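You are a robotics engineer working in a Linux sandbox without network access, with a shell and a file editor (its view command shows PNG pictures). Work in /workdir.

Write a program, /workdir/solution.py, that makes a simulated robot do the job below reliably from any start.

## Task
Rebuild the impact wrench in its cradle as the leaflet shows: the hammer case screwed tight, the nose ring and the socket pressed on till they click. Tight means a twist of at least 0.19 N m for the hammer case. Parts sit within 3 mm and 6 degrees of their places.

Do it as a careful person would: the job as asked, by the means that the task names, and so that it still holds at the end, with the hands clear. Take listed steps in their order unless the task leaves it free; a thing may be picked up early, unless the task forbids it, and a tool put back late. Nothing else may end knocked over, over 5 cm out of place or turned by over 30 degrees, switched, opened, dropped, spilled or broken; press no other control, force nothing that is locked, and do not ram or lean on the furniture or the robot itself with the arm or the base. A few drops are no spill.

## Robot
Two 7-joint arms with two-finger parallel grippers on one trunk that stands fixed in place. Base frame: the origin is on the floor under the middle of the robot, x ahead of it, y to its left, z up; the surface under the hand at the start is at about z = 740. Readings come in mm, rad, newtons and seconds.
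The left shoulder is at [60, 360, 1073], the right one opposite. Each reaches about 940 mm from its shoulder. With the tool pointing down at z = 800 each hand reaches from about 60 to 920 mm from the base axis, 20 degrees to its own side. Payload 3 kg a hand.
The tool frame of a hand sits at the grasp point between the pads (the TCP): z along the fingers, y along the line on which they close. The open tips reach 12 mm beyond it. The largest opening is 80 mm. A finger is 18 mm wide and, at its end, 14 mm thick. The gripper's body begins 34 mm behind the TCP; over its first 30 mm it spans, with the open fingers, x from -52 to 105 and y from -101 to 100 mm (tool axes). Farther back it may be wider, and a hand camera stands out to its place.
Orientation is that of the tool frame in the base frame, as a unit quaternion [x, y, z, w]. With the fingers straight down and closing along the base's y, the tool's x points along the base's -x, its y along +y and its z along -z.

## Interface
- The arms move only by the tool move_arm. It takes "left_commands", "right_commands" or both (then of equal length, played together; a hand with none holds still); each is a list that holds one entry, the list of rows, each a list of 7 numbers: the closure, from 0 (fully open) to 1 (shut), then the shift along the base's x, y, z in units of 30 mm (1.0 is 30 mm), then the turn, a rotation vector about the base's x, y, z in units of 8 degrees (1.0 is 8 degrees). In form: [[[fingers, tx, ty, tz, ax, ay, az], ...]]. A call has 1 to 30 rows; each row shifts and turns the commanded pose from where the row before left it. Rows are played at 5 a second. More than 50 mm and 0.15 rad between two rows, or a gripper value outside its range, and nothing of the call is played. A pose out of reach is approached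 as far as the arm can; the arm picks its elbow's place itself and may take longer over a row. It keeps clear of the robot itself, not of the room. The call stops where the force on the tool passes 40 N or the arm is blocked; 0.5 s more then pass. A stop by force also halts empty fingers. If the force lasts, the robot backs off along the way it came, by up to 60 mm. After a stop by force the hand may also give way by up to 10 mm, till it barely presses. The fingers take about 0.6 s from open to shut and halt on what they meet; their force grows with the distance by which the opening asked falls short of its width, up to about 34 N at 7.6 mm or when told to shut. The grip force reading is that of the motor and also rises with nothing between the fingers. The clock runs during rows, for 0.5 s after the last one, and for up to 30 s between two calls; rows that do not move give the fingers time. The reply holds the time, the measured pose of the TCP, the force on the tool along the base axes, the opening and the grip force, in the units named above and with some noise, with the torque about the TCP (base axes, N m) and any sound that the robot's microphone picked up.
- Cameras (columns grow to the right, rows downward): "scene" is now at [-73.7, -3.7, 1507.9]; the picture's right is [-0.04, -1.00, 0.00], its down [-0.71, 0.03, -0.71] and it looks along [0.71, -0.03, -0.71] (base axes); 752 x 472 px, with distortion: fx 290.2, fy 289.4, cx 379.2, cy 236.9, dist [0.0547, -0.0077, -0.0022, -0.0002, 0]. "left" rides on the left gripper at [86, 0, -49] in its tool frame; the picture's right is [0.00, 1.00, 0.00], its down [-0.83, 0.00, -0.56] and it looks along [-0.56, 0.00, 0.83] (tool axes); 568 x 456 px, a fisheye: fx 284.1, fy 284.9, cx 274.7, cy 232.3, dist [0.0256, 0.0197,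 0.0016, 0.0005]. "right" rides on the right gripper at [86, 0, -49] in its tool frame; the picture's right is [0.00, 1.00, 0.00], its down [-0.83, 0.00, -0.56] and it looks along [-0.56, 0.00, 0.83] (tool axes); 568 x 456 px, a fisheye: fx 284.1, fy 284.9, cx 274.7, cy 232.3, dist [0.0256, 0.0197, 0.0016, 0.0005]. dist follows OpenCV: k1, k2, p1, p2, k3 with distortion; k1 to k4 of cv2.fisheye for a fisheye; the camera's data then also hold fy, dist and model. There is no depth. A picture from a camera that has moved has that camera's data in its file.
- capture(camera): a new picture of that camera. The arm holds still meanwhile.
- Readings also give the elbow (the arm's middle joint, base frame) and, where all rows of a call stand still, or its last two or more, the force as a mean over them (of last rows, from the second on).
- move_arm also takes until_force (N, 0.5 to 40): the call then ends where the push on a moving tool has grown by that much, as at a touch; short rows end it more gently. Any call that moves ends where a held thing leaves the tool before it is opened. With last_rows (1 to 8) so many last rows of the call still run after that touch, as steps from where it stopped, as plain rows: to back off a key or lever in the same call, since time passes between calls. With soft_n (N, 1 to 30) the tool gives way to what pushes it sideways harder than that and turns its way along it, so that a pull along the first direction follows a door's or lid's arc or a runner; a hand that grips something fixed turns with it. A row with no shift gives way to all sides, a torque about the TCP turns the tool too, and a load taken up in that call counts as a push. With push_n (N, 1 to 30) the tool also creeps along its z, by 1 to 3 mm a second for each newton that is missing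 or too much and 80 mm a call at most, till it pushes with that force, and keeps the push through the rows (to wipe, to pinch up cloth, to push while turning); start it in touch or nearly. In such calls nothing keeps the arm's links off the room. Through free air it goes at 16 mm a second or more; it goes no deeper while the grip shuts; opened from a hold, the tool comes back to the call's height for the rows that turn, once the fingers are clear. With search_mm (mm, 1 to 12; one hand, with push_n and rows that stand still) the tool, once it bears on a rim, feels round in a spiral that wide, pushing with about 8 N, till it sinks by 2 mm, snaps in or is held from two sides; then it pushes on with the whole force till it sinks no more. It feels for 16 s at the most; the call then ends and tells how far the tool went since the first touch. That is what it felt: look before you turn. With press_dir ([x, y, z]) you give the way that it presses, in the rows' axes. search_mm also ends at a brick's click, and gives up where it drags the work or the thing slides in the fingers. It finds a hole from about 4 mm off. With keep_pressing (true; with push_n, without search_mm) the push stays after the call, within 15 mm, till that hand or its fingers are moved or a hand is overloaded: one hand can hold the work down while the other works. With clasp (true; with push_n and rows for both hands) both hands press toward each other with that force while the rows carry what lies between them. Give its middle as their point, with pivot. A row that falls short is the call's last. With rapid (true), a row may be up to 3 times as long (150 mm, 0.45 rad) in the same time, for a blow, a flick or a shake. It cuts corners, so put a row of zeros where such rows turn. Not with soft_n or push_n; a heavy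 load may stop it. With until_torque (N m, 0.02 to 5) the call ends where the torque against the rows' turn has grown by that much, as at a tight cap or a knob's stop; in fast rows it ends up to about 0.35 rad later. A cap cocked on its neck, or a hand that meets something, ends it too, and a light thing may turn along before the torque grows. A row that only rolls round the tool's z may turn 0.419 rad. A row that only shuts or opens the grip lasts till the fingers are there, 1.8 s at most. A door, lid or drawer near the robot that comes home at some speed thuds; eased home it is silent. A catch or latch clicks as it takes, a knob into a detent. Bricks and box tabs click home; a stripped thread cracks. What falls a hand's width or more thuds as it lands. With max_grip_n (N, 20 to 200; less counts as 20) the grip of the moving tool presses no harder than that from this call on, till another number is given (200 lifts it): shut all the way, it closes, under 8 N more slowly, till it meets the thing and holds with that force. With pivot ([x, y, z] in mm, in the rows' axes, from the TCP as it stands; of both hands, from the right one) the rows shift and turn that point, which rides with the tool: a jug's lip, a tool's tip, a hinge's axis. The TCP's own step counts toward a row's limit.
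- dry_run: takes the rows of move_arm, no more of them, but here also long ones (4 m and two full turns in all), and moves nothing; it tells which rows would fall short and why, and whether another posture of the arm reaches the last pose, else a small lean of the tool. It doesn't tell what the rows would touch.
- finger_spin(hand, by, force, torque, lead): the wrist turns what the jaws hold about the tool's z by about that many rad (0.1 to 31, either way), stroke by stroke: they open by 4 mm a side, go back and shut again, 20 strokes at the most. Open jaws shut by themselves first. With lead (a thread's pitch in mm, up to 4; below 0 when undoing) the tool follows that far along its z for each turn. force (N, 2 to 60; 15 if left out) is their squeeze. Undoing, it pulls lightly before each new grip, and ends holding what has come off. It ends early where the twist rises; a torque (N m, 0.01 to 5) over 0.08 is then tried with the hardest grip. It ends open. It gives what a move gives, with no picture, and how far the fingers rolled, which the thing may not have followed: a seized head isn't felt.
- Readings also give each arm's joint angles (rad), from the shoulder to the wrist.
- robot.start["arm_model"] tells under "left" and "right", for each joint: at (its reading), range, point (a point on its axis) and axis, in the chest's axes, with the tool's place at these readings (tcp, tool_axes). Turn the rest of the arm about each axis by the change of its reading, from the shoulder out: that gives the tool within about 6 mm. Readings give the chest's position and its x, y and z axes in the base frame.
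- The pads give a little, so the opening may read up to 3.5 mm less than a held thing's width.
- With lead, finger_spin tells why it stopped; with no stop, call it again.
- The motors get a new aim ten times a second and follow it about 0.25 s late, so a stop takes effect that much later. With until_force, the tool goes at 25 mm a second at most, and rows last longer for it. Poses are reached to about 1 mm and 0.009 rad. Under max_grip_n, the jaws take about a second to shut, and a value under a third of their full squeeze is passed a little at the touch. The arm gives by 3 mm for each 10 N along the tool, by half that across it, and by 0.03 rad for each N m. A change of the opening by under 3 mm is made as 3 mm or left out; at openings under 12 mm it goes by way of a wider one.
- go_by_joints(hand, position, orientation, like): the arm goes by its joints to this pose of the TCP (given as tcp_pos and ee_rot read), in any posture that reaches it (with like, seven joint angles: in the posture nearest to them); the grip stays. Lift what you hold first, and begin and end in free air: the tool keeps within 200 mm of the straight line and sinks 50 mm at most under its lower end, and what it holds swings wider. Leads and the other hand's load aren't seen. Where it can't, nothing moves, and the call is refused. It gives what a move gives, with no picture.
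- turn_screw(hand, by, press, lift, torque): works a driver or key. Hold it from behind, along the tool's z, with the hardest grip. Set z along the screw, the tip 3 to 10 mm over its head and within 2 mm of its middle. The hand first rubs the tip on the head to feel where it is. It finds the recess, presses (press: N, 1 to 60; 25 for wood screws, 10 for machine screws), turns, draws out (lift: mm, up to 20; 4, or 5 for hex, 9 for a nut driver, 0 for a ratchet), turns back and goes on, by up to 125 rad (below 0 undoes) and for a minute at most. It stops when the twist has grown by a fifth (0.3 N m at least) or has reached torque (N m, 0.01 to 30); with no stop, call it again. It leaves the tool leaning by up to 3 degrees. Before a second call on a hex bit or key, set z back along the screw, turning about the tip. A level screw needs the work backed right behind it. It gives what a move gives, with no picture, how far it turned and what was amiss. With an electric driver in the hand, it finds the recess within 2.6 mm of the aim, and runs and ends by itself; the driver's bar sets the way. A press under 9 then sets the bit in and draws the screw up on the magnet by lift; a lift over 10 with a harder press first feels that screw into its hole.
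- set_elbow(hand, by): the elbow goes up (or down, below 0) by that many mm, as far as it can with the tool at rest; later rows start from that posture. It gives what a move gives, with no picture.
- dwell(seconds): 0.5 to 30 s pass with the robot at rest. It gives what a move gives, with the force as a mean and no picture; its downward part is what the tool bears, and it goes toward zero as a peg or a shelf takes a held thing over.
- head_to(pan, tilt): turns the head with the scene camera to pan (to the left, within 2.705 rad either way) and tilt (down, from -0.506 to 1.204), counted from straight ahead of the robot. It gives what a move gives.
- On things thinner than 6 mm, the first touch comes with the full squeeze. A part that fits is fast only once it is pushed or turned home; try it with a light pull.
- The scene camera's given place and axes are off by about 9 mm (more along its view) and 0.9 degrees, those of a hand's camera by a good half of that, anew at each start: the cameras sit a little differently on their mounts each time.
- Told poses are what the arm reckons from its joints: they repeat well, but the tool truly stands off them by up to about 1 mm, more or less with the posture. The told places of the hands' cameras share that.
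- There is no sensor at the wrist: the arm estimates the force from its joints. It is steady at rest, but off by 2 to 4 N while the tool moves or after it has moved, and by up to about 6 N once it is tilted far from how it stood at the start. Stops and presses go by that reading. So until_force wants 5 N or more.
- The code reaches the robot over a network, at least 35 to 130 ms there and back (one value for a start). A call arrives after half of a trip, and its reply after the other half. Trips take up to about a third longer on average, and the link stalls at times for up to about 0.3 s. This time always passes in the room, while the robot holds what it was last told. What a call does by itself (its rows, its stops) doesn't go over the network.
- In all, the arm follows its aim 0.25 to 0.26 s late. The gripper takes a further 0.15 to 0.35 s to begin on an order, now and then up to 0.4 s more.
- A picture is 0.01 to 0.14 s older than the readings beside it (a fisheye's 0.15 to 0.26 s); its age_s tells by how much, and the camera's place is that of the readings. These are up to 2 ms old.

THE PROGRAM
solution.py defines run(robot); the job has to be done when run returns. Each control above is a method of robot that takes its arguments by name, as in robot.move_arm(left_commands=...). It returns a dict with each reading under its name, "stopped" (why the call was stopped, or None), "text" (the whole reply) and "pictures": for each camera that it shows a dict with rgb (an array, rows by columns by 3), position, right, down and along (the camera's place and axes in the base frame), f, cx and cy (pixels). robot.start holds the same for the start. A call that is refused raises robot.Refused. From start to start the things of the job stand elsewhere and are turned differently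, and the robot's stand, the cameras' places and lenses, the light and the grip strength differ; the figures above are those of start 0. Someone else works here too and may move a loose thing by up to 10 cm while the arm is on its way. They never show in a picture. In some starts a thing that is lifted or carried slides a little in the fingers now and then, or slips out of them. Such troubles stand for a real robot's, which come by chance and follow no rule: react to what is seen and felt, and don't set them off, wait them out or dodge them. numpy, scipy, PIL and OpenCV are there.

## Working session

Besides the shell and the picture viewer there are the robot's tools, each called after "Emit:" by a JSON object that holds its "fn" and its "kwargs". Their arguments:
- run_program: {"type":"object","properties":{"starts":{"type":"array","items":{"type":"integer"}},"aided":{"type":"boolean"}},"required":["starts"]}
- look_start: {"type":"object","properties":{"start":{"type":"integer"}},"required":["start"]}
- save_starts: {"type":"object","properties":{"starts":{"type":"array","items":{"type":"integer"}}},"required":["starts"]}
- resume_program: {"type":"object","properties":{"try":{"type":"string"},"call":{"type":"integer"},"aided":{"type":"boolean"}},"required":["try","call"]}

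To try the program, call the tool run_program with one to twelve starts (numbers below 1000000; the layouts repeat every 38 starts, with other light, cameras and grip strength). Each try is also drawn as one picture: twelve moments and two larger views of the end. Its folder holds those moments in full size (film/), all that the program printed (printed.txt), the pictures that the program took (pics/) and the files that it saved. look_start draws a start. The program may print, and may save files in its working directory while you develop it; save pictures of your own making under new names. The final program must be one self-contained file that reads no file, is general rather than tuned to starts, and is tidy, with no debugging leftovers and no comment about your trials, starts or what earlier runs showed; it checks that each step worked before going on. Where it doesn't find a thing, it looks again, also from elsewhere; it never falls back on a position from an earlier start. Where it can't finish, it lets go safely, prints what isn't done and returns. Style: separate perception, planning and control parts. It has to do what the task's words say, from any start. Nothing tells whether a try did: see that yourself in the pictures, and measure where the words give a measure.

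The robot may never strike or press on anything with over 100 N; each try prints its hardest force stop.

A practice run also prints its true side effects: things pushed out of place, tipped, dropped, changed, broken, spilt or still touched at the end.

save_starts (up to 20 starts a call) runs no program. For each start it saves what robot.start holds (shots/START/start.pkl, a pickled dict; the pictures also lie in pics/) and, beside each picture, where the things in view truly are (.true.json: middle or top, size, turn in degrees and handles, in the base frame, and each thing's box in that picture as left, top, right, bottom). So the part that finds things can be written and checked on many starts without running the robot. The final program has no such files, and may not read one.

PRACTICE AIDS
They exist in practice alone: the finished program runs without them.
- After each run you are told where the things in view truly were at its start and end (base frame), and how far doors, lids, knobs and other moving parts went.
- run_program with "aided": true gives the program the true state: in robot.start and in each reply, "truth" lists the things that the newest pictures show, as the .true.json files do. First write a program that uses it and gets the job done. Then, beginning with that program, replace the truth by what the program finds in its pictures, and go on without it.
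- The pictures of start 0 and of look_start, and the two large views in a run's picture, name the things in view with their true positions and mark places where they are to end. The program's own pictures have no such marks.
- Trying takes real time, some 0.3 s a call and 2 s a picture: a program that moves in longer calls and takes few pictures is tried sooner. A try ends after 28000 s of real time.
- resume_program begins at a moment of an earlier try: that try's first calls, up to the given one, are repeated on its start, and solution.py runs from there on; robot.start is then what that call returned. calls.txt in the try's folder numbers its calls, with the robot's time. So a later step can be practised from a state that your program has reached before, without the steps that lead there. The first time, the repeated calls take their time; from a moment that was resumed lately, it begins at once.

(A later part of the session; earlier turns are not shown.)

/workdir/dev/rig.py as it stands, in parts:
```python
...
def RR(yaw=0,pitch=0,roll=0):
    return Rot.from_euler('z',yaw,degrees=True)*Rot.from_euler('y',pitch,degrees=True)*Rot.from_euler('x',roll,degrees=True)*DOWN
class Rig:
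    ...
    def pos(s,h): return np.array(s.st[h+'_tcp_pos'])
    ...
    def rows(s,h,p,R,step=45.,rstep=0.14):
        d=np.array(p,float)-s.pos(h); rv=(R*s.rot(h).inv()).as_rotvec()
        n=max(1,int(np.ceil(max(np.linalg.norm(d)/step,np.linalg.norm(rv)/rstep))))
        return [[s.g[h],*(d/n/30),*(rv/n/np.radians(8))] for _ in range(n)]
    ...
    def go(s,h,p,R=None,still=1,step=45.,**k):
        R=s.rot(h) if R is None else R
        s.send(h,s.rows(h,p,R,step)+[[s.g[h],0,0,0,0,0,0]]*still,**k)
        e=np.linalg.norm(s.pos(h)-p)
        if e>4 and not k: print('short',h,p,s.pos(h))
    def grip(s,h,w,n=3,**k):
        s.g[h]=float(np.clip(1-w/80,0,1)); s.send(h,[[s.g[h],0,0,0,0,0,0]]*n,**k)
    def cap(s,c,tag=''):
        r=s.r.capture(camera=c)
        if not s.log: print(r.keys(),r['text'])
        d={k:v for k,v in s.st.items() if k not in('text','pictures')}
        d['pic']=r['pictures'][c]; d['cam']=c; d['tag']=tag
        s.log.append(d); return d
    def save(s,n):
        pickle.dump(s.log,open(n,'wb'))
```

Emit:
{"fn": "run_program", "kwargs": {"starts": [0]}}

```text
start 0: the program ran to its end; ended at 83 s after 71 calls; force stops 2, the hardest at 49 N; side effects: none; picture: runs/007_start0/film.png
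truly, at the start (base frame, mm): copper wound stator middle [821.0, 354.0, 762.0], turned -67.0 degrees; magnet rotor middle [582.0, 220.0, 781.0], turned -165.0 degrees; bearing plate middle [687.0, 143.0, 753.0], turned -18.0 degrees; planet carrier middle [576.0, 370.0, 754.0], turned -94.0 degrees; brass planet gear middle [763.0, 331.0, 758.0], turned -86.0 degrees; brass planet gear middle [776.0, 292.0, 758.0], turned -86.0 degrees; brass planet gear middle [769.0, 253.0, 758.0], turned -86.0 degrees; ring gear middle [559.0, 154.0, 752.0], turned 128.0 degrees; cam shaft middle [667.0, 378.0, 769.0], turned -175.0 degrees; brass spring seat middle [638.0, -206.0, 761.0], turned -85.0 degrees; blue spring middle [557.0, -233.0, 751.0], turned -10.0 degrees; impact hammer middle [616.0, -345.0, 764.0], turned -82.0 degrees; winged anvil middle [722.0, -148.0, 768.0], turned -171.0 degrees; white thrust washer middle [710.0, -263.0, 758.0], turned -85.0 degrees; hammer case middle [812.0, -188.0, 778.0], turned 1.0 degrees; rubber nose ring middle [791.0, -305.0, 754.0], turned -85.0 degrees
truly, at the end (base frame, mm): copper wound stator middle [821.0, 354.0, 762.0], turned -67.0 degrees; magnet rotor middle [582.0, 220.0, 781.0], turned -165.0 degrees; bearing plate middle [687.0, 143.0, 753.0], turned -18.0 degrees; planet carrier middle [576.0, 370.0, 754.0], turned -94.0 degrees; brass planet gear middle [763.0, 331.0, 758.0], turned -86.0 degrees; brass planet gear middle [776.0, 292.0, 758.0], turned -86.0 degrees; brass planet gear middle [769.0, 253.0, 758.0], turned -86.0 degrees; ring gear middle [559.0, 154.0, 752.0], turned 128.0 degrees; cam shaft middle [667.0, 378.0, 769.0], turned -175.0 degrees; brass spring seat middle [638.0, -206.0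, 761.0], turned -85.0 degrees; blue spring middle [557.0, -233.0, 751.0], turned -10.0 degrees; impact hammer middle [616.0, -345.0, 764.0], turned -82.0 degrees; winged anvil middle [722.0, -148.0, 768.0], turned -171.0 degrees; white thrust washer middle [710.0, -263.0, 758.0], turned -85.0 degrees; hammer case middle [812.0, -188.0, 778.0], turned 1.0 degrees; rubber nose ring middle [791.0, -305.0, 754.0], turned -85.0 degrees
/workdir/runs/007_start0
dict_keys(['stopped', 'text', 'taken', 'pictures']) taken
short left [823.89677897 250.         911.28656925] [726.8 250.  911.1]
short right [ 823.89677897 -250.          911.28656925] [ 727.1 -249.7  910.8]
[0, 0, 0] [6.597e+02 4.000e-01 8.997e+02] [-0.002, 1.0, 0.003, -0.002]
[0, 0, 0] [6.597e+02 4.000e-01 8.996e+02] [-0.002, 1.0, 0.003, -0.002]
[0.3, 0, 0] [6.598e+02 5.000e-01 8.996e+02] [-0.002, 1.0, 0.003, -0.002]
[0.3, 0, 0] [6.597e+02 4.000e-01 8.996e+02] [-0.002, 1.0, 0.003, -0.002]
[0.3, 0, 0] [6.606e+02 5.000e-01 8.995e+02] [-0.002, 1.0, 0.003, -0.002]
[0, 0.3, 0] [6.606e+02 5.000e-01 8.996e+02] [-0.002, 1.0, 0.003, -0.002]
[0, 0.3, 0] [661.    1.6 899.6] [-0.002, 1.0, 0.003, -0.002]
[0, 0, 0.3] [661.    1.5 899.5] [-0.002, 1.0, 0.003, -0.002]
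[0, 0, 0.3] [661.    1.5 899.5] [-0.002, 1.0, 0.003, -0.002]
[-1, 0, 0] [659.7   1.4 900. ] [-0.002, 1.0, 0.003, -0.002]
[0, -1, 0] [6.598e+02 4.000e-01 9.000e+02] [-0.002, 1.0, 0.003, -0.002]
[0, 0, -1] [6.598e+02 5.000e-01 8.988e+02] [-0.002, 1.0, 0.003, -0.002]
STOP stopped in row 14 (left hand): the force on the tool passed its limit at 49 N (the readings are from after the stop) (hand on the other arm); the commanded pose is now the measured one
short right [600.         -14.54058454 991.1629509 ] [604.7 -53.2 997.2]
short left [600, 0, 950] [609.5   8.9 943.6]
STOP stopped in row 2 (left hand): the force on the tool passed its limit at 45 N (the readings are from after the stop) (hand on the other arm); the commanded pose is now the measured one
short left [600, 0, 950] [610.4  10.1 943.4]
real 40.3773729801178
```

```bash
cd /workdir; cat > dev/v1.py <<'E'
import pickle,cv2,numpy as np
from scipy.spatial.transform import Rotation as Rot
np.set_printoptions(precision=3,suppress=True,linewidth=150)
L=pickle.load(open('runs/007_start0/e1.pkl','rb'))
for d in L:
    p=d['pic'];h=d['cam'];R=Rot.from_quat(d[h+'_ee_rot']);C=np.array([p['right'],p['down'],p['along']]).T
    print(h,d['tag'],R.inv().apply(p['position']-np.array(d[h+'_tcp_pos'])),R.inv().apply(p['along']),R.inv().apply(p['right']),p['age_s'])
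ims=[cv2.rotate(d['pic']['rgb'][...,::-1].copy(),cv2.ROTATE_180) for d in L]
cv2.imwrite('pics/a.png',np.vstack([np.hstack(ims[14:17]),np.hstack(ims[17:20])]))
cv2.imwrite('pics/b.png',np.vstack([np.hstack(ims[20:23]),np.hstack(ims[23:26])]))
E
python3 dev/v1.py
```

```text
left cal [ 86.109   0.664 -49.06 ] [-0.563  0.002  0.827] [ 0.001  1.    -0.001] 0.237
left cal [ 85.443   0.509 -49.145] [-0.563 -0.     0.826] [0.001 1.    0.001] 0.255
left cal [ 85.795   0.651 -48.532] [-0.563  0.     0.826] [-0.001  1.    -0.001] 0.233
left cal [ 85.281  -0.05  -48.926] [-0.565 -0.001  0.825] [0.001 1.    0.001] 0.25
left cal [ 86.155   0.521 -48.684] [-0.563  0.001  0.827] [ 0.001  1.    -0.   ] 0.252
left cal [ 86.476   0.297 -48.611] [-0.563  0.001  0.827] [ 0.     1.    -0.001] 0.239
left cal [ 85.923   0.327 -48.99 ] [-0.563  0.     0.827] [-0.001  1.    -0.001] 0.253
right cal [ 87.094   0.562 -49.499] [-0.563 -0.     0.826] [-0.002  1.    -0.001] 0.227
right cal [ 86.959   0.67  -49.464] [-0.561 -0.001  0.828] [0.    1.    0.001] 0.225
right cal [ 86.599   0.419 -49.827] [-0.563  0.001  0.826] [ 0.     1.    -0.001] 0.21
right cal [ 86.757  -0.233 -49.577] [-0.562  0.001  0.827] [-0.001  1.    -0.002] 0.231
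right cal [ 86.134   0.596 -49.555] [-0.564  0.     0.826] [ 0.  1. -0.] 0.233
right cal [ 85.914   0.531 -49.683] [-0.563 -0.001  0.827] [-0.002  1.     0.001] 0.23
right cal [ 86.137   0.731 -50.297] [-0.563  0.001  0.826] [-0.001  1.    -0.002] 0.234
left housing [ 85.597   0.94  -48.799] [-0.564  0.     0.826] [-0.  1. -0.] 0.241
left housing [ 86.112   0.517 -49.025] [-0.563  0.001  0.826] [ 0.     1.    -0.001] 0.24
left housing [ 86.303   0.134 -49.003] [-0.562  0.003  0.828] [ 0.002  1.    -0.002] 0.249
left housing [ 86.33    0.42  -48.922] [-0.562 -0.     0.827] [-0.001  1.    -0.   ] 0.241
left housing [ 86.499   0.427 -48.8  ] [-0.562 -0.     0.827] [-0.001  1.    -0.   ] 0.252
left housing [ 85.408   0.419 -48.431] [-0.562  0.     0.827] [-0.001  1.    -0.001] 0.243
left fing [ 85.707   0.312 -49.07 ] [-0.562  0.     0.827] [0.001 1.    0.   ] 0.241
left fing [ 85.707   0.312 -48.97 ] [-0.562  0.     0.827] [0.001 1.    0.   ] 0.228
left fing [ 85.707   0.312 -48.97 ] [-0.562  0.     0.827] [0.001 1.    0.   ] 0.229
right other [ 86.12    1.573 -50.629] [-0.566 -0.003  0.825] [-0.001  1.     0.002] 0.219
right other [ 85.488   0.767 -49.301] [-0.563 -0.001  0.826] [0.    1.    0.001] 0.218
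right other [ 85.404   0.755 -49.715] [-0.562  0.003  0.827] [ 0.004  1.    -0.001] 0.241
```

View /workdir/pics/a.png

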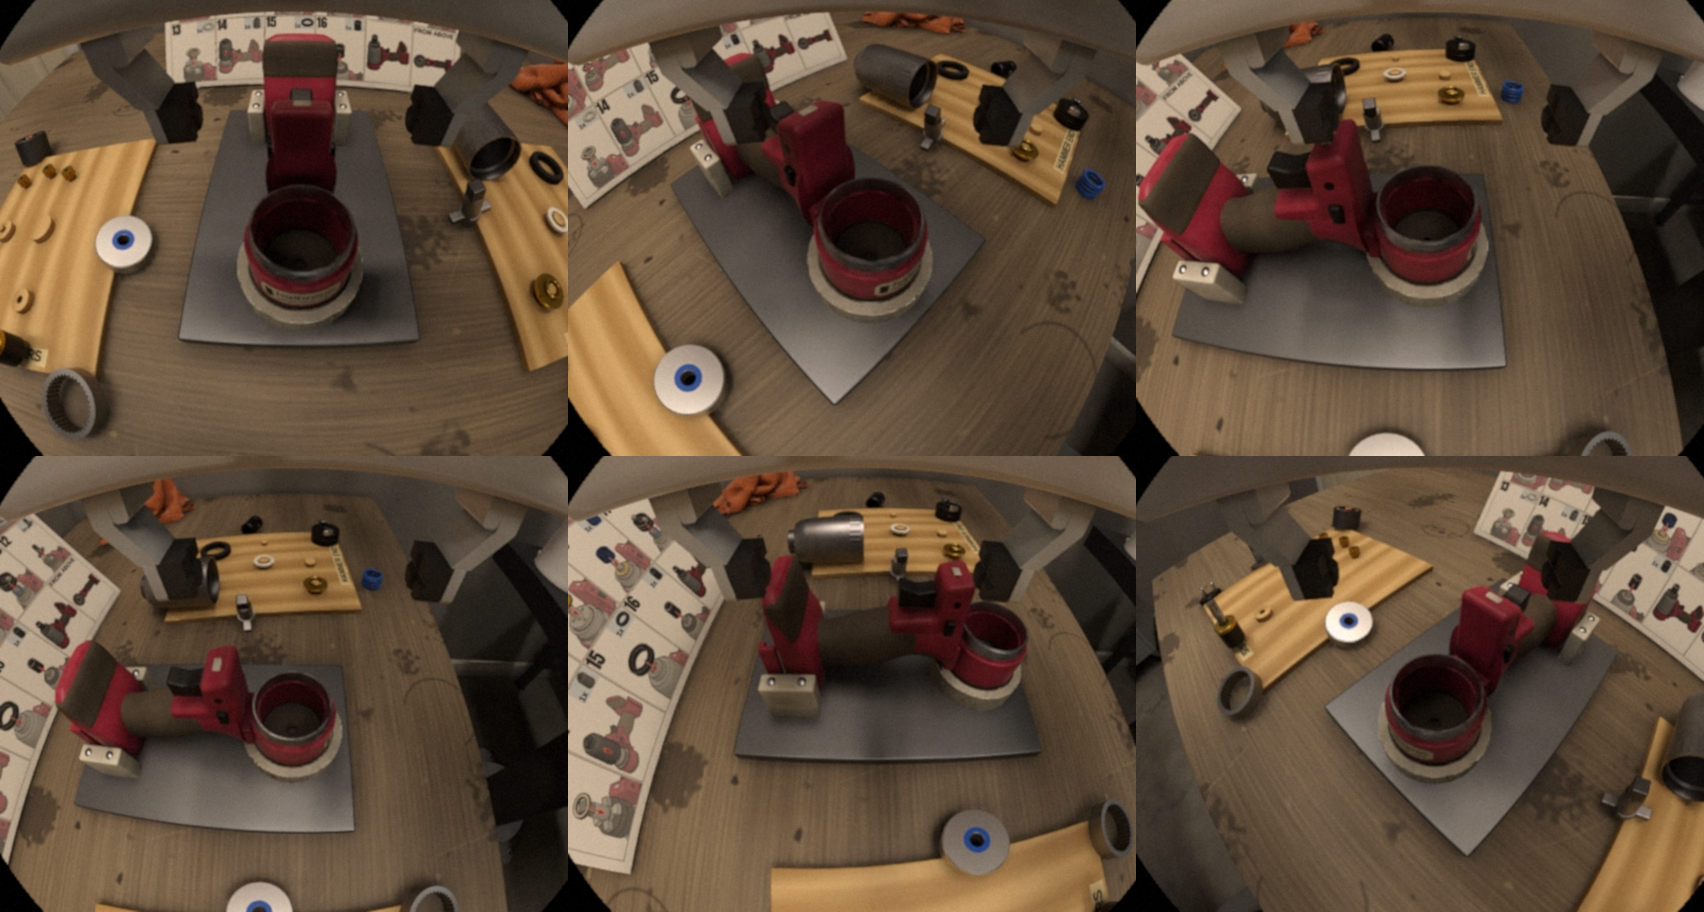

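View /workdir/pics/b.png

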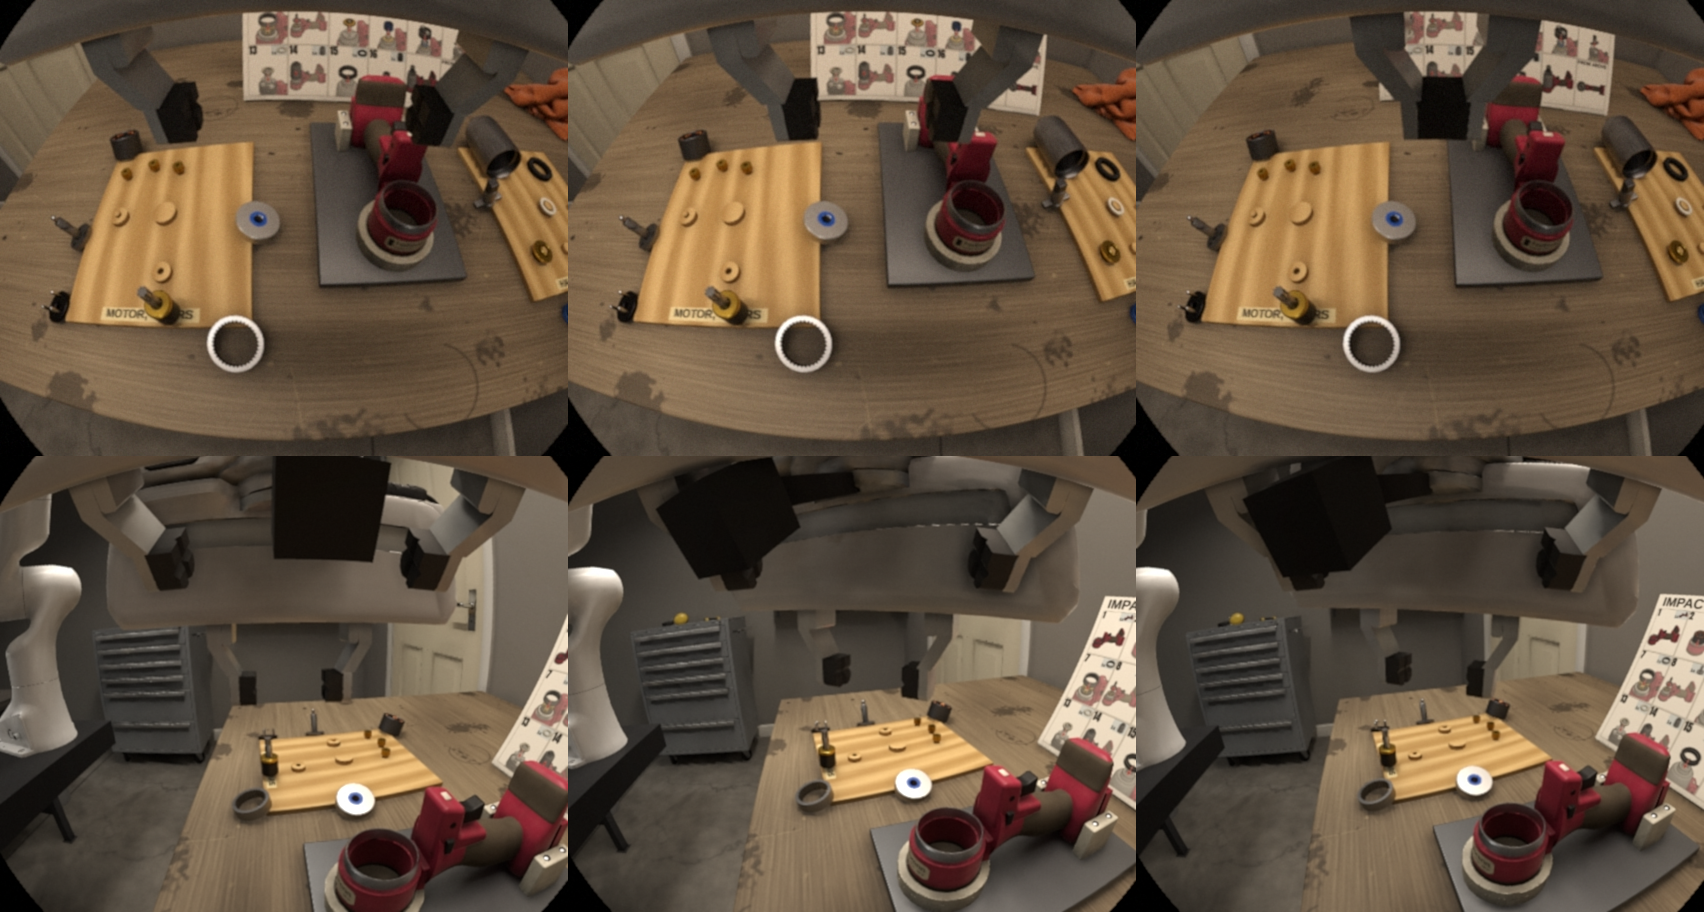

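```bash
cd /workdir; cat > dev/cam.py <<'E'
import numpy as np, cv2, pickle
from scipy.spatial.transform import Rotation as Rot
from scipy.optimize import least_squares
np.set_printoptions(precision=3,suppress=True,linewidth=170)
def unit(v): v=np.asarray(v,float); return v/np.linalg.norm(v,axis=-1,keepdims=True)
class View:
    def __init__(s,d,mount=np.zeros(6)):
        p=d['pic']; s.d=d; s.rgb=p['rgb']; s.f=np.array([p['f'],p['fy']]); s.c=np.array([p['cx'],p['cy']]); s.k=np.array(p['dist'])
        s.R0=Rot.from_matrix(np.array([p['right'],p['down'],p['along']]).T).as_matrix(); s.p0=np.array(p['position'],float)
        s.mount(mount)
    def mount(s,m):
        s.R=s.R0@Rot.from_rotvec(m[3:]).as_matrix(); s.p=s.p0+s.R0@m[:3]
    def proj(s,X):
        q=(np.asarray(X,float)-s.p)@s.R; r=np.hypot(q[...,0],q[...,1])+1e-9; t=np.arctan2(r,q[...,2]); t2=t*t
        td=t*(1+t2*(s.k[0]+t2*(s.k[1]+t2*(s.k[2]+t2*s.k[3]))))
        return q[...,:2]*(td/r)[...,None]*s.f+s.c
    def cray(s,uv):
        m=(np.asarray(uv,float)-s.c)/s.f; td=np.linalg.norm(m,axis=-1)+1e-12; t=td.copy()
        for _ in range(8):
            t2=t*t; t=td/(1+t2*(s.k[0]+t2*(s.k[1]+t2*(s.k[2]+t2*s.k[3]))))
        return np.concatenate([m*(np.sin(t)/td)[...,None],np.cos(t)[...,None]],-1)
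    def ray(s,uv): return s.cray(uv)@s.R.T
    def onz(s,uv,z):
        r=s.ray(uv); return s.p+r*((z-s.p[2])/r[...,2])[...,None]
def ortho(v,box,z=740,res=1.):
    xs=np.arange(box[0],box[1],res); ys=np.arange(box[2],box[3],res)
    X=np.stack(np.broadcast_arrays(xs[:,None],ys[None,:],z),-1).astype(float)
    uv=v.proj(X).astype(np.float32)
    im=cv2.remap(v.rgb,uv[...,0],uv[...,1],cv2.INTER_CUBIC)
    d=X-v.p; dist=np.linalg.norm(d,axis=-1)
    ok=(uv[...,0]>4)&(uv[...,0]<563)&(uv[...,1]>4)&(uv[...,1]<300)&(np.linalg.norm(uv-v.c,axis=-1)<290)&(dist**2/np.abs(d[...,2])<480)
    return im,ok
def matches(V,box,z=740,S=14,H=13):
    O=[]
    for v in V:
        im,ok=ortho(v,box,z); g=np.log(cv2.cvtColor(im,cv2.COLOR_RGB2GRAY).astype(np.float32)+8)
        g=cv2.GaussianBlur(g,(0,0),1.)-cv2.GaussianBlur(g,(0,0),5)
        O.append((g,cv2.erode(ok.astype(np.uint8),np.ones((2*H+9,2*H+9),np.uint8),borderValue=0)))
    M=[]
    for i,(g,ok) in enumerate(O):
        pts=cv2.goodFeaturesToTrack(np.clip(g,-.12,.12),120,.02,12,mask=ok,blockSize=13)
        if pts is None: continue
        for c,r in pts[:,0].astype(int):
            T=g[r-H:r+H+1,c-H:c+H+1]
            for j,(g2,ok2) in enumerate(O):
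                if j==i or not ok2[r,c] or min(r,c)<H+S or r+H+S>=g.shape[0] or c+H+S>=g.shape[1]: continue
                N=cv2.matchTemplate(g2[r-H-S:r+H+S+1,c-H-S:c+H+S+1],T,cv2.TM_CCOEFF_NORMED)
                a,b=np.unravel_index(N.argmax(),N.shape)
                if N[a,b]<.8 or min(a,b)==0 or max(a,b)==2*S: continue
                n=N[a-1:a+2,b-1:b+2].astype(float)
                Hs=np.array([[n[0,1]+n[2,1]-2*n[1,1],(n[2,2]+n[0,0]-n[0,2]-n[2,0])/4],[0,n[1,0]+n[1,2]-2*n[1,1]]]);Hs[1,0]=Hs[0,1]
                if np.linalg.eigvalsh(-Hs)[0]<.015: continue
                o=-np.linalg.solve(Hs,[(n[2,1]-n[0,1])/2,(n[1,2]-n[1,0])/2])
                if np.abs(o).max()>1: continue
                P=np.array([box[0]+r,box[2]+c,z],float); Q=P+[a-S+o[0],b-S+o[1],0]
                M.append((i,j,*V[i].cray(V[i].proj(P)),*V[j].cray(V[j].proj(Q))))
    return np.array(M)
def solve(V,M,m0,plane=None,pose_sd=None):
    I=M[:,0].astype(int);J=M[:,1].astype(int)
    R0=np.array([v.R0 for v in V]);P0=np.array([v.p0 for v in V])
    def geo(x):
        m=x[:6]; R=R0@Rot.from_rotvec(m[3:]).as_matrix(); P=P0+R0@m[:3]
        if pose_sd:
            e=x[6:].reshape(-1,6); R=Rot.from_rotvec(e[:,3:]).as_matrix()@R; P=P+e[:,:3]
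        a=np.einsum('nij,nj->ni',R[I],M[:,2:5]);b=np.einsum('nij,nj->ni',R[J],M[:,5:8])
        n=unit(np.cross(a,b)); d=P[J]-P[I]
        t=np.sum(np.cross(d,b)*n,1)/np.linalg.norm(np.cross(a,b),axis=1)
        X=P[I]+a*t[:,None]
        A=P[I]+a*((740-P[I,2])/a[:,2])[:,None];B=P[J]+b*((740-P[J,2])/b[:,2])[:,None]
        return np.sum(d*n,1),X,(A-B)[:,:2]
    def res(x):
        e,X,pl=geo(x); r=[e/.3,x[:3]/5,x[3:6]/.01]
        if plane is not None: r.append(pl[plane].ravel()/.3)
        if pose_sd: r.append((x[6:].reshape(-1,6)/([pose_sd[0]]*3+[pose_sd[1]]*3)).ravel())
        return np.concatenate(r)
    x0=np.r_[m0,np.zeros(6*len(V) if pose_sd else 0)]
    s=least_squares(res,x0,loss='soft_l1',x_scale=np.tile([1,1,1,.003,.003,.003],len(x0)//6))
    return s.x,geo(s.x)
def calib(V,box,verbose=True,pose_sd=(.3,.001)):
    m=np.zeros(6)
    for it in range(2):
        for v in V: v.mount(m)
        M=matches(V,box,S=16 if it==0 else 6)
        x,(e,X,pl)=solve(V,M,m); m=x[:6]
        ok=np.abs(e)<1; 
        x,(e,X,pl)=solve(V,M[ok],m,pose_sd=pose_sd); m=x[:6]
        if verbose: print(len(M),ok.sum(),m[:3],np.degrees(m[3:]),'med',np.median(np.abs(e)),'z',np.percentile(X[:,2],[10,25,40,50,75,90]))
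    for v in V: v.mount(m)
    return m,x,X,M[ok]
E
cat > dev/t1.py <<'E'
from cam import *
import time
L=pickle.load(open('../runs/007_start0/e1.pkl','rb'))
for h,box in(('left',(470,950,-50,550)),('right',(470,950,-550,50))):
    t=time.time()
    V=[View(d) for d in L if d['cam']==h and d['tag']=='cal']
    m,x,X,M=calib(V,box); print(x[6:].reshape(-1,6)*[1,1,1,57.3,57.3,57.3],time.time()-t)
    print(np.histogram(X[:,2],np.arange(732,756))[0])
    m,x,X,M=calib(V,box,pose_sd=None)
    np.save(f'm0_{h}.npy',m)
    if h=='left':
        V=[View(d,m) for d in L if d['cam']==h and d['tag']!='other']
        calib(V,(470,950,-250,550))
        O=[ortho(v,box) for v in V[:6]]
        O=[(o*k[...,None])[...,::-1] for o,k in O]
        cv2.imwrite('../pics/a.png',np.vstack([np.hstack(O[:3]),np.hstack(O[3:])]))
E
cd dev; python3 t1.py
```

```text
912 738 [ 3.841  2.921 -0.513] [ 0.065  0.338 -0.255] med 0.12654678589888668 z [740.896 746.199 749.299 749.56  752.711 757.639]
645 504 [ 3.897  1.804 -2.711] [-0.049  0.342 -0.194] med 0.12126037484829322 z [739.088 739.755 745.382 747.729 748.739 751.966]
[[ 0.14  -0.138  0.334  0.006 -0.048 -0.076]
 [ 0.043  0.075 -0.406  0.001 -0.07  -0.011]
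 [ 0.342  0.147 -0.461  0.056  0.054 -0.033]
 [-0.418 -0.099  0.044 -0.039  0.016  0.047]
 [-0.14   0.133  0.115 -0.01   0.093  0.094]
 [-0.092 -0.012  0.164  0.006  0.007 -0.026]
 [ 0.065 -0.101 -0.026 -0.02  -0.016  0.021]] 1.2415695190429688
[  0   0   0   0   4  13  28  92  20   5  16  11   9  10  13  69 100  37  15  11   8  11   4]
912 738 [ 4.191  0.16  -4.842] [-0.51   0.309 -0.092] med 0.29553525031260364 z [739.86  745.487 747.666 748.445 753.35  757.343]
693 536 [ 4.247 -0.222 -4.906] [-0.537  0.308 -0.084] med 0.2698533401961133 z [738.577 740.717 745.487 746.737 749.082 753.244]
2971 2348 [ 4.098  2.286 -2.536] [-0.064  0.324 -0.331] med 0.08592112535500007 z [ 739.976  740.896  748.702  749.125  758.631 1006.486]
2250 1884 [ 3.938  2.483 -2.571] [-0.029  0.334 -0.284] med 0.05976882397961214 z [ 739.724  740.232  741.364  748.606  990.195 1004.496]
1075 944 [0.938 0.402 3.523] [ 0.235  0.521 -0.222] med 0.09184605645110944 z [742.25  748.464 751.069 751.232 756.133 762.145]
623 538 [ 1.236 -1.211  0.294] [ 0.014  0.433 -0.134] med 0.08054752067990487 z [740.762 741.453 742.639 748.839 750.239 752.477]
[[ 0.101  1.313  0.35   0.027 -0.072  0.007]
 [ 0.086  0.124  0.03   0.017 -0.073  0.004]
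 [ 0.016 -0.272 -0.367  0.018  0.049  0.003]
 [-0.217  0.025 -0.013  0.006  0.069 -0.041]
 [-0.158 -0.152  0.455 -0.009 -0.001  0.074]
 [-0.136  0.164 -0.015 -0.003  0.034 -0.002]
 [ 0.423 -0.397 -0.438 -0.017  0.017 -0.11 ]] 1.2057805061340332
[  0   0   0   0   0   0   0   4  70 129  24   6  10   3   3   7  19  70 128  10   2   0   7]
1075 944 [-0.988 -1.173 -1.678] [-0.082  0.882 -0.997] med 0.27523073780527085 z [742.066 748.095 750.541 751.131 755.81  762.451]
653 557 [-0.226 -2.091 -1.33 ] [-0.244  0.712 -0.97 ] med 0.2791738408974904 z [741.037 742.066 743.982 748.596 750.718 752.528]
```

```bash
cd /workdir; cat >> dev/rig.py <<'E'
    def go2(s,tg,still=4):
        R={h:s.rows(h,p,r) for h,(p,r) in tg.items()}
        n=max(len(r) for r in R.values())+still
        for h in R: R[h]=[list(map(float,r)) for r in R[h]+[[s.g[h],0,0,0,0,0,0]]*(n-len(R[h]))]
        for i in range(0,n,30):
            s.st=s.r.move_arm(**{h+'_commands':[R[h][i:i+30]] for h in R})
            if s.st['stopped']: print('STOP',s.st['stopped']); break
        for h,(p,r) in tg.items():
            if np.linalg.norm(s.pos(h)-p)>4: print('short',h,p,s.pos(h))
    def survey(s):
        S=[(0,(520,180)),(0,(520,350)),(-90,(620,440)),(-90,(770,420)),(0,(680,350)),(0,(680,180)),(50,(700,130)),(70,(580,130))]
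        for yaw,(x,y) in S:
            tg={}
            for h,k in (('left',1),('right',-1)):
                R=RR(yaw*k); tg[h]=(np.array([x,(y+(40 if yaw>0 else 0))*k,970.])-R.apply([86,0,-49]),R)
            s.go2(tg); s.cap('left','survey'); s.cap('right','survey')
        s.go2({'left':(np.array([600,300,950.]),RR()),'right':(np.array([600,-300,950.]),RR())})
E
cat > solution.py <<'E'
import sys,os,time; sys.path.insert(0,'/workdir/dev')
from rig import *
import json
def run(robot):
    t0=time.time(); g=Rig(robot)
    g.go('left',[600,250,950],RR(),still=0)
    for i in range(4): g.cap('left','settle')
    g.survey()
    for h in ('left','right'):
        for w in (0,30,80):
            g.grip(h,w,n=6); g.cap(h,'fing')
    T=robot.start['truth']; T=T['things'] if isinstance(T,dict) else T
    for t in T:
        c=np.array(t['centre']); h='left' if c[1]>-50 else 'right'; k=1 if h=='left' else -1
        z=max(t['foot_top_z'][1]+20,832 if abs(c[1]+100)<200 and c[0]>680 else 800)
        for yaw in (0,-70*k):
            R=RR(yaw)
            p=np.array([c[0],c[1],z])+R.apply([-25,0,0]); p[0]=min(p[0],880)
            g.go(h,[*g.pos(h)[:2],890],still=0); g.go(h,[*p[:2],890],R,still=0)
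            g.go(h,p,R,still=4); g.cap(h,t['name'])
        g.go(h,[*g.pos(h)[:2],900],still=0)
        if h=='left' and t is [q for q in T if q['centre'][1]>-50][-1]: g.go(h,[600,300,950],RR())
    g.save('e.pkl'); print('real',time.time()-t0)
E
python3 -c "
import json
for t in json.load(open('shots/12/pics/000_scene.true.json'))['things']: print(t['name'],t['centre'],t['foot_top_z'])"
```

```text
copper wound stator [797.0, 327.0, 756.0] [740.0, 772.0]
magnet rotor [590.0, 224.0, 781.0] [749.0, 813.0]
bearing plate [701.0, 60.0, 755.0] [749.0, 761.0]
planet carrier [598.0, 60.0, 758.0] [749.0, 768.0]
brass planet gear [788.0, 223.0, 758.0] [754.0, 763.0]
brass planet gear [796.0, 183.0, 758.0] [754.0, 763.0]
brass planet gear [785.0, 145.0, 758.0] [754.0, 763.0]
ring gear [841.0, 74.0, 753.0] [737.0, 769.0]
cam shaft [676.0, 113.0, 774.0] [749.0, 799.0]
brass spring seat [630.0, -300.0, 761.0] [757.0, 765.0]
blue spring [729.0, -314.0, 760.0] [749.0, 771.0]
impact hammer [525.0, -435.0, 755.0] [740.0, 769.0]
winged anvil [556.0, -243.0, 761.0] [740.0, 783.0]
white thrust washer [697.0, -362.0, 758.0] [757.0, 760.0]
hammer case [893.0, -232.0, 769.0] [736.0, 802.0]
rubber nose ring [775.0, -410.0, 754.0] [749.0, 760.0]
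```

Emit:
{"fn": "run_program", "kwargs": {"starts": [12], "aided": true}}

```text
start 12: the program ran to its end; ended at 214 s after 187 calls; force stops 0; side effects: none; picture: runs/008_start12/film.png
truly, at the start (base frame, mm): copper wound stator middle [797.0, 327.0, 756.0], turned 111.0 degrees; magnet rotor middle [590.0, 224.0, 781.0], turned -112.0 degrees; bearing plate middle [701.0, 60.0, 755.0], turned -137.0 degrees; planet carrier middle [598.0, 60.0, 758.0], turned 133.0 degrees; brass planet gear middle [788.0, 223.0, 758.0], turned -92.0 degrees; brass planet gear middle [796.0, 183.0, 758.0], turned -92.0 degrees; brass planet gear middle [785.0, 145.0, 758.0], turned -92.0 degrees; ring gear middle [841.0, 74.0, 753.0], turned -117.0 degrees; cam shaft middle [676.0, 113.0, 774.0], turned 16.0 degrees; brass spring seat middle [630.0, -300.0, 761.0], turned -90.0 degrees; blue spring middle [729.0, -314.0, 760.0], turned -84.0 degrees; impact hammer middle [525.0, -435.0, 755.0], turned -172.0 degrees; winged anvil middle [556.0, -243.0, 761.0], turned 83.0 degrees; white thrust washer middle [697.0, -362.0, 758.0], turned -90.0 degrees; hammer case middle [893.0, -232.0, 769.0], turned 57.0 degrees; rubber nose ring middle [775.0, -410.0, 754.0], turned -90.0 degrees
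truly, at the end (base frame, mm): copper wound stator middle [797.0, 327.0, 756.0], turned 111.0 degrees; magnet rotor middle [590.0, 224.0, 781.0], turned -112.0 degrees; bearing plate middle [701.0, 60.0, 755.0], turned -137.0 degrees; planet carrier middle [598.0, 60.0, 758.0], turned 133.0 degrees; brass planet gear middle [788.0, 223.0, 758.0], turned -92.0 degrees; brass planet gear middle [796.0, 183.0, 758.0], turned -92.0 degrees; brass planet gear middle [785.0, 145.0, 758.0], turned -92.0 degrees; ring gear middle [841.0, 74.0, 753.0], turned -117.0 degrees; cam shaft middle [676.0, 113.0, 774.0], turned 16.0 degrees; brass spring seat middle [630.0, -300.0, 761.0], turned -90.0 degrees; blue spring middle [729.0, -314.0, 760.0], turned -84.0 degrees; impact hammer middle [525.0, -435.0, 755.0], turned -172.0 degrees; winged anvil middle [556.0, -243.0, 761.0], turned 83.0 degrees; white thrust washer middle [697.0, -362.0, 758.0], turned -90.0 degrees; hammer case middle [893.0, -232.0, 769.0], turned 57.0 degrees; rubber nose ring middle [775.0, -410.0, 754.0], turned -90.0 degrees
dict_keys(['stopped', 'text', 'taken', 'truth', 'pictures']) taken
short left [np.float64(866.0), np.float64(74.0), 890] [824.3 100.1 890.1]
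short left [866.  74. 832.] [824.6 100.1 889. ]
short left [np.float64(849.5505035831417), np.float64(50.50768448035228), 890] [823.3  99.1 889.8]
short left [849.55050358  50.50768448 832.        ] [824.3  98.4 887.9]
short right [np.float64(880.0), np.float64(-232.0), 890] [ 857.7 -244.7  889.5]
short right [ 880. -232.  832.] [ 857.4 -245.1  887.3]
short right [np.float64(880.0), np.float64(-208.50768448035228), 890] [ 857.8 -242.1  890.1]
short right [ 880.         -208.50768448  832.        ] [ 857.7 -240.3  886. ]
real 104.08410096168518
```

```bash
cd /workdir/dev; cat > t2.py <<'E'
from cam import *
L=pickle.load(open('../runs/008_start12/e.pkl','rb'))
S=[d for d in L if d['tag']=='settle']
G=[cv2.cvtColor(d['pic']['rgb'],cv2.COLOR_RGB2GRAY).astype(np.float32)[20:276,150:406] for d in S]
for d,g in zip(S,G): print(d['pic']['position'],d['pic']['along'],cv2.phaseCorrelate(G[-1].copy(),g.copy(),cv2.createHanningWindow((256,256),cv2.CV_32F))[0])
MM={}
for h,box in(('left',(470,950,-50,550)),('right',(470,950,-550,50))):
    V=[View(d) for d in L if d['cam']==h and d['tag']=='survey']
    m,x,X,M=calib(V,box); print(x[6:].reshape(-1,6)*[1,1,1,57.3,57.3,57.3])
    m,x,X,M=calib(V,box,pose_sd=None)
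    V=[View(d) for d in L if d['cam']==h and d['tag'] not in('fing','settle')]
    m,x,X,M=calib(V,box); print(x[6:].reshape(-1,6).std(0)*[1,1,1,57.3,57.3,57.3])
    for v,e in zip(V,x[6:].reshape(-1,6)): v.d['fix']=e; 
    for d in L:
        if d['cam']==h: d['m']=m
pickle.dump(L,open('s12.pkl','wb'))
T=[d for d in L if d['tag'] not in('fing','settle','survey')]
tr=T[0]['truth']; 
import json
tr=json.load(open('../shots/12/pics/000_scene.true.json'))['things']
tiles=[]
for i,d in enumerate(T):
    t=tr[i//2]; v=View(d,d['m']); c=np.array(t['centre'])
    z=unit(c-v.p); x=unit(np.cross(z,[0,0,1])); y=np.cross(z,x); s=max(t['size'])*.7+2
    a=np.linspace(-s,s,280); uv=v.proj(c+a[None,:,None]*x+a[:,None,None]*y).astype(np.float32)
    im=cv2.remap(v.rgb,uv[...,0],uv[...,1],cv2.INTER_CUBIC); tiles.append((255*(im[...,::-1]/255.)**.7).astype(np.uint8))
tiles=[t for i,t in enumerate(tiles) if i//2 not in(5,6,7,14)]
cv2.imwrite('../pics/a.png',np.vstack([np.hstack(tiles[i*6:i*6+6]) for i in range(4)]))
E
python3 t2.py
```

```text
[513.7 249.  999.7] [ 0.561 -0.003 -0.828] (-0.6772526013019728, 3.8091495915407734)
[513.7 249.1 999.4] [ 0.561 -0.002 -0.828] (-0.8808184045859377, 1.4180989916825268)
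[513.7 249.4 999.1] [ 0.561 -0.002 -0.828] (-0.5537631524448159, 0.7816429614177736)
[513.6 249.4 999.2] [ 0.561 -0.002 -0.828] (-2.842170943040401e-14, 1.4210854715202004e-14)
449 382 [-4.364  8.788  5.255] [-0.168 -0.488 -0.277] med 0.08120242686046394 z [745.543 746.095 746.391 746.632 755.482 763.557]
421 416 [-4.391  9.017  4.782] [-0.219 -0.514 -0.281] med 0.07511683278594684 z [745.934 746.438 746.656 746.794 747.741 758.581]
[[-0.014  0.032 -0.239  0.004  0.051 -0.04 ]
 [ 0.031  0.002 -0.075  0.005 -0.039  0.002]
 [-0.077  0.084  0.201 -0.001  0.015  0.022]
 [ 0.048  0.024  0.237 -0.021 -0.014  0.009]
 [ 0.034 -0.312  0.118 -0.016 -0.017  0.032]
 [ 0.141  0.006 -0.339 -0.009  0.003  0.021]
 [-0.153  0.199 -0.058 -0.019 -0.003 -0.01 ]
 [-0.014 -0.099  0.081 -0.004  0.036 -0.048]]
449 382 [ -4.044 -10.271  33.787] [-0.155 -0.545 -0.345] med 0.13506214895293495 z [711.221 711.733 712.035 712.257 721.515 729.606]
171 169 [-4.057 -7.807 28.979] [-0.291 -0.534 -0.404] med 0.15866631067767817 z [712.344 717.686 728.981 735.246 741.957 746.224]
1826 1450 [-5.169  9.648  3.966] [-0.224 -0.348 -0.228] med 0.12393841031725383 z [747.566 748.113 748.653 754.138 760.065 768.533]
958 901 [-5.27   9.656  3.736] [-0.252 -0.322 -0.231] med 0.09470043850603105 z [747.106 747.866 748.19  748.465 752.597 765.86 ]
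[0.21  0.18  0.168 0.018 0.042 0.031]
1134 976 [0.378 0.873 1.202] [-0.4    0.251 -0.754] med 0.08001235154043498 z [744.392 744.516 744.643 745.146 753.991 762.9  ]
624 581 [0.381 0.742 1.283] [-0.388  0.239 -0.706] med 0.0580461517859229 z [744.04  744.242 744.319 744.362 744.616 752.964]
[[ 0.007  0.017 -0.028  0.016 -0.019  0.01 ]
 [ 0.007  0.057  0.036  0.011 -0.01  -0.009]
 [ 0.073  0.092 -0.412 -0.016  0.01  -0.022]
 [-0.061  0.    -0.034 -0.011  0.012  0.   ]
 [ 0.002 -0.211  0.011 -0.049 -0.005  0.021]
 [-0.196 -0.03   0.107  0.019  0.015  0.005]
 [ 0.165  0.083  0.377 -0.043 -0.003  0.029]
 [-0.008 -0.039 -0.082  0.013  0.015 -0.03 ]]
1134 976 [  0.543 -18.054  28.382] [-0.487  0.217 -0.748] med 0.1342408836080834 z [711.22  711.524 711.769 712.246 720.961 730.416]
205 194 [ 0.435 -5.289 10.969] [-0.37   0.165 -0.59 ] med 0.2271201374976819 z [737.702 743.453 749.657 752.272 758.043 768.086]
2687 2147 [0.186 0.801 1.172] [-0.401  0.271 -0.785] med 0.09650400326035428 z [744.439 744.599 745.646 753.147 755.909 764.333]
1293 1119 [0.041 0.435 1.572] [-0.408  0.309 -0.77 ] med 0.07148327291582302 z [743.894 744.071 744.165 744.217 747.606 757.009]
[0.155 0.171 0.194 0.021 0.017 0.094]
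```

View /workdir/pics/a.png

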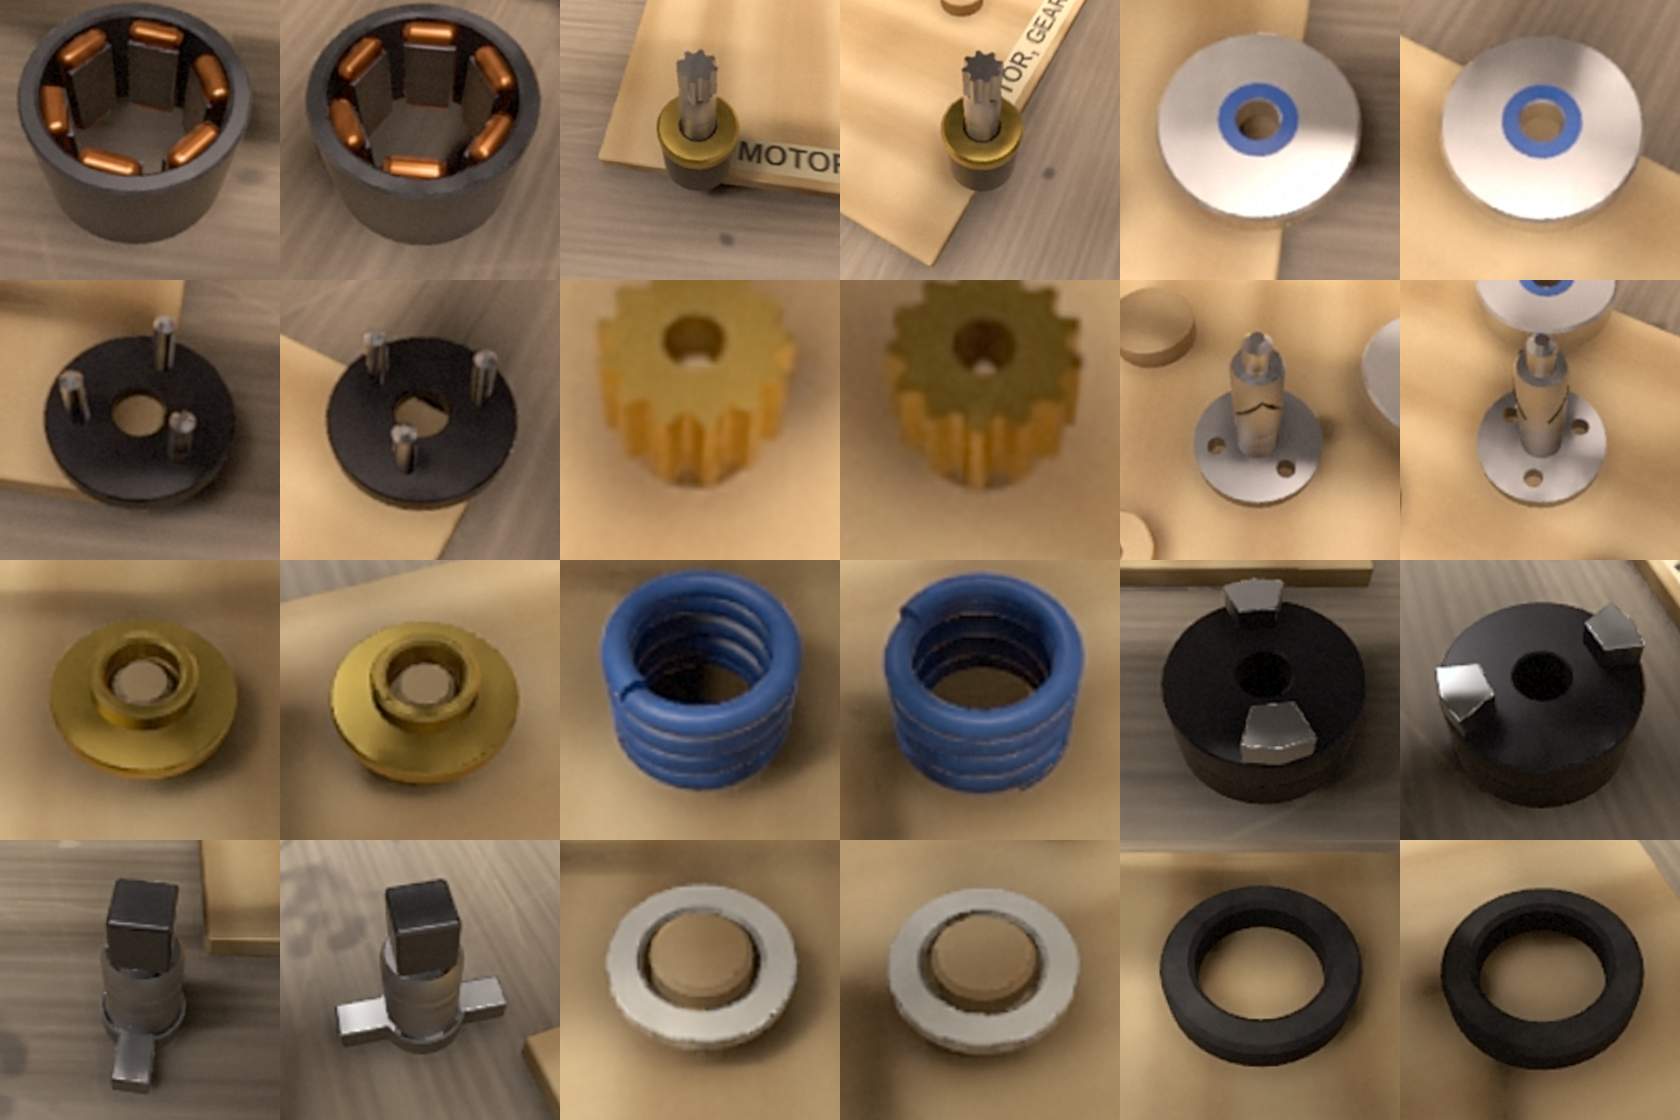

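```bash
cd /workdir/dev; cat > t3.py <<'E'
from cam import *
L=pickle.load(open('s12.pkl','rb'))
F=[d for d in L if d['tag']=='fing']
print([(d['cam'],d[d['cam']+'_gripper_width']) for d in F])
T=[]
for d in F:
    im=d['pic']['rgb'][290:450,60:500,::-1]; im=(255*(im/255.)**.55).astype(np.uint8)
    T.append(cv2.resize(im,None,fx=2,fy=2,interpolation=cv2.INTER_CUBIC))
cv2.imwrite('../pics/a.png',np.hstack([np.vstack(T[:3]),np.vstack(T[3:])]))
E
python3 t3.py
```

```text
[('left', 0.0), ('left', 30.0), ('left', 79.8), ('right', 0.0), ('right', 30.0), ('right', 79.8)]
```

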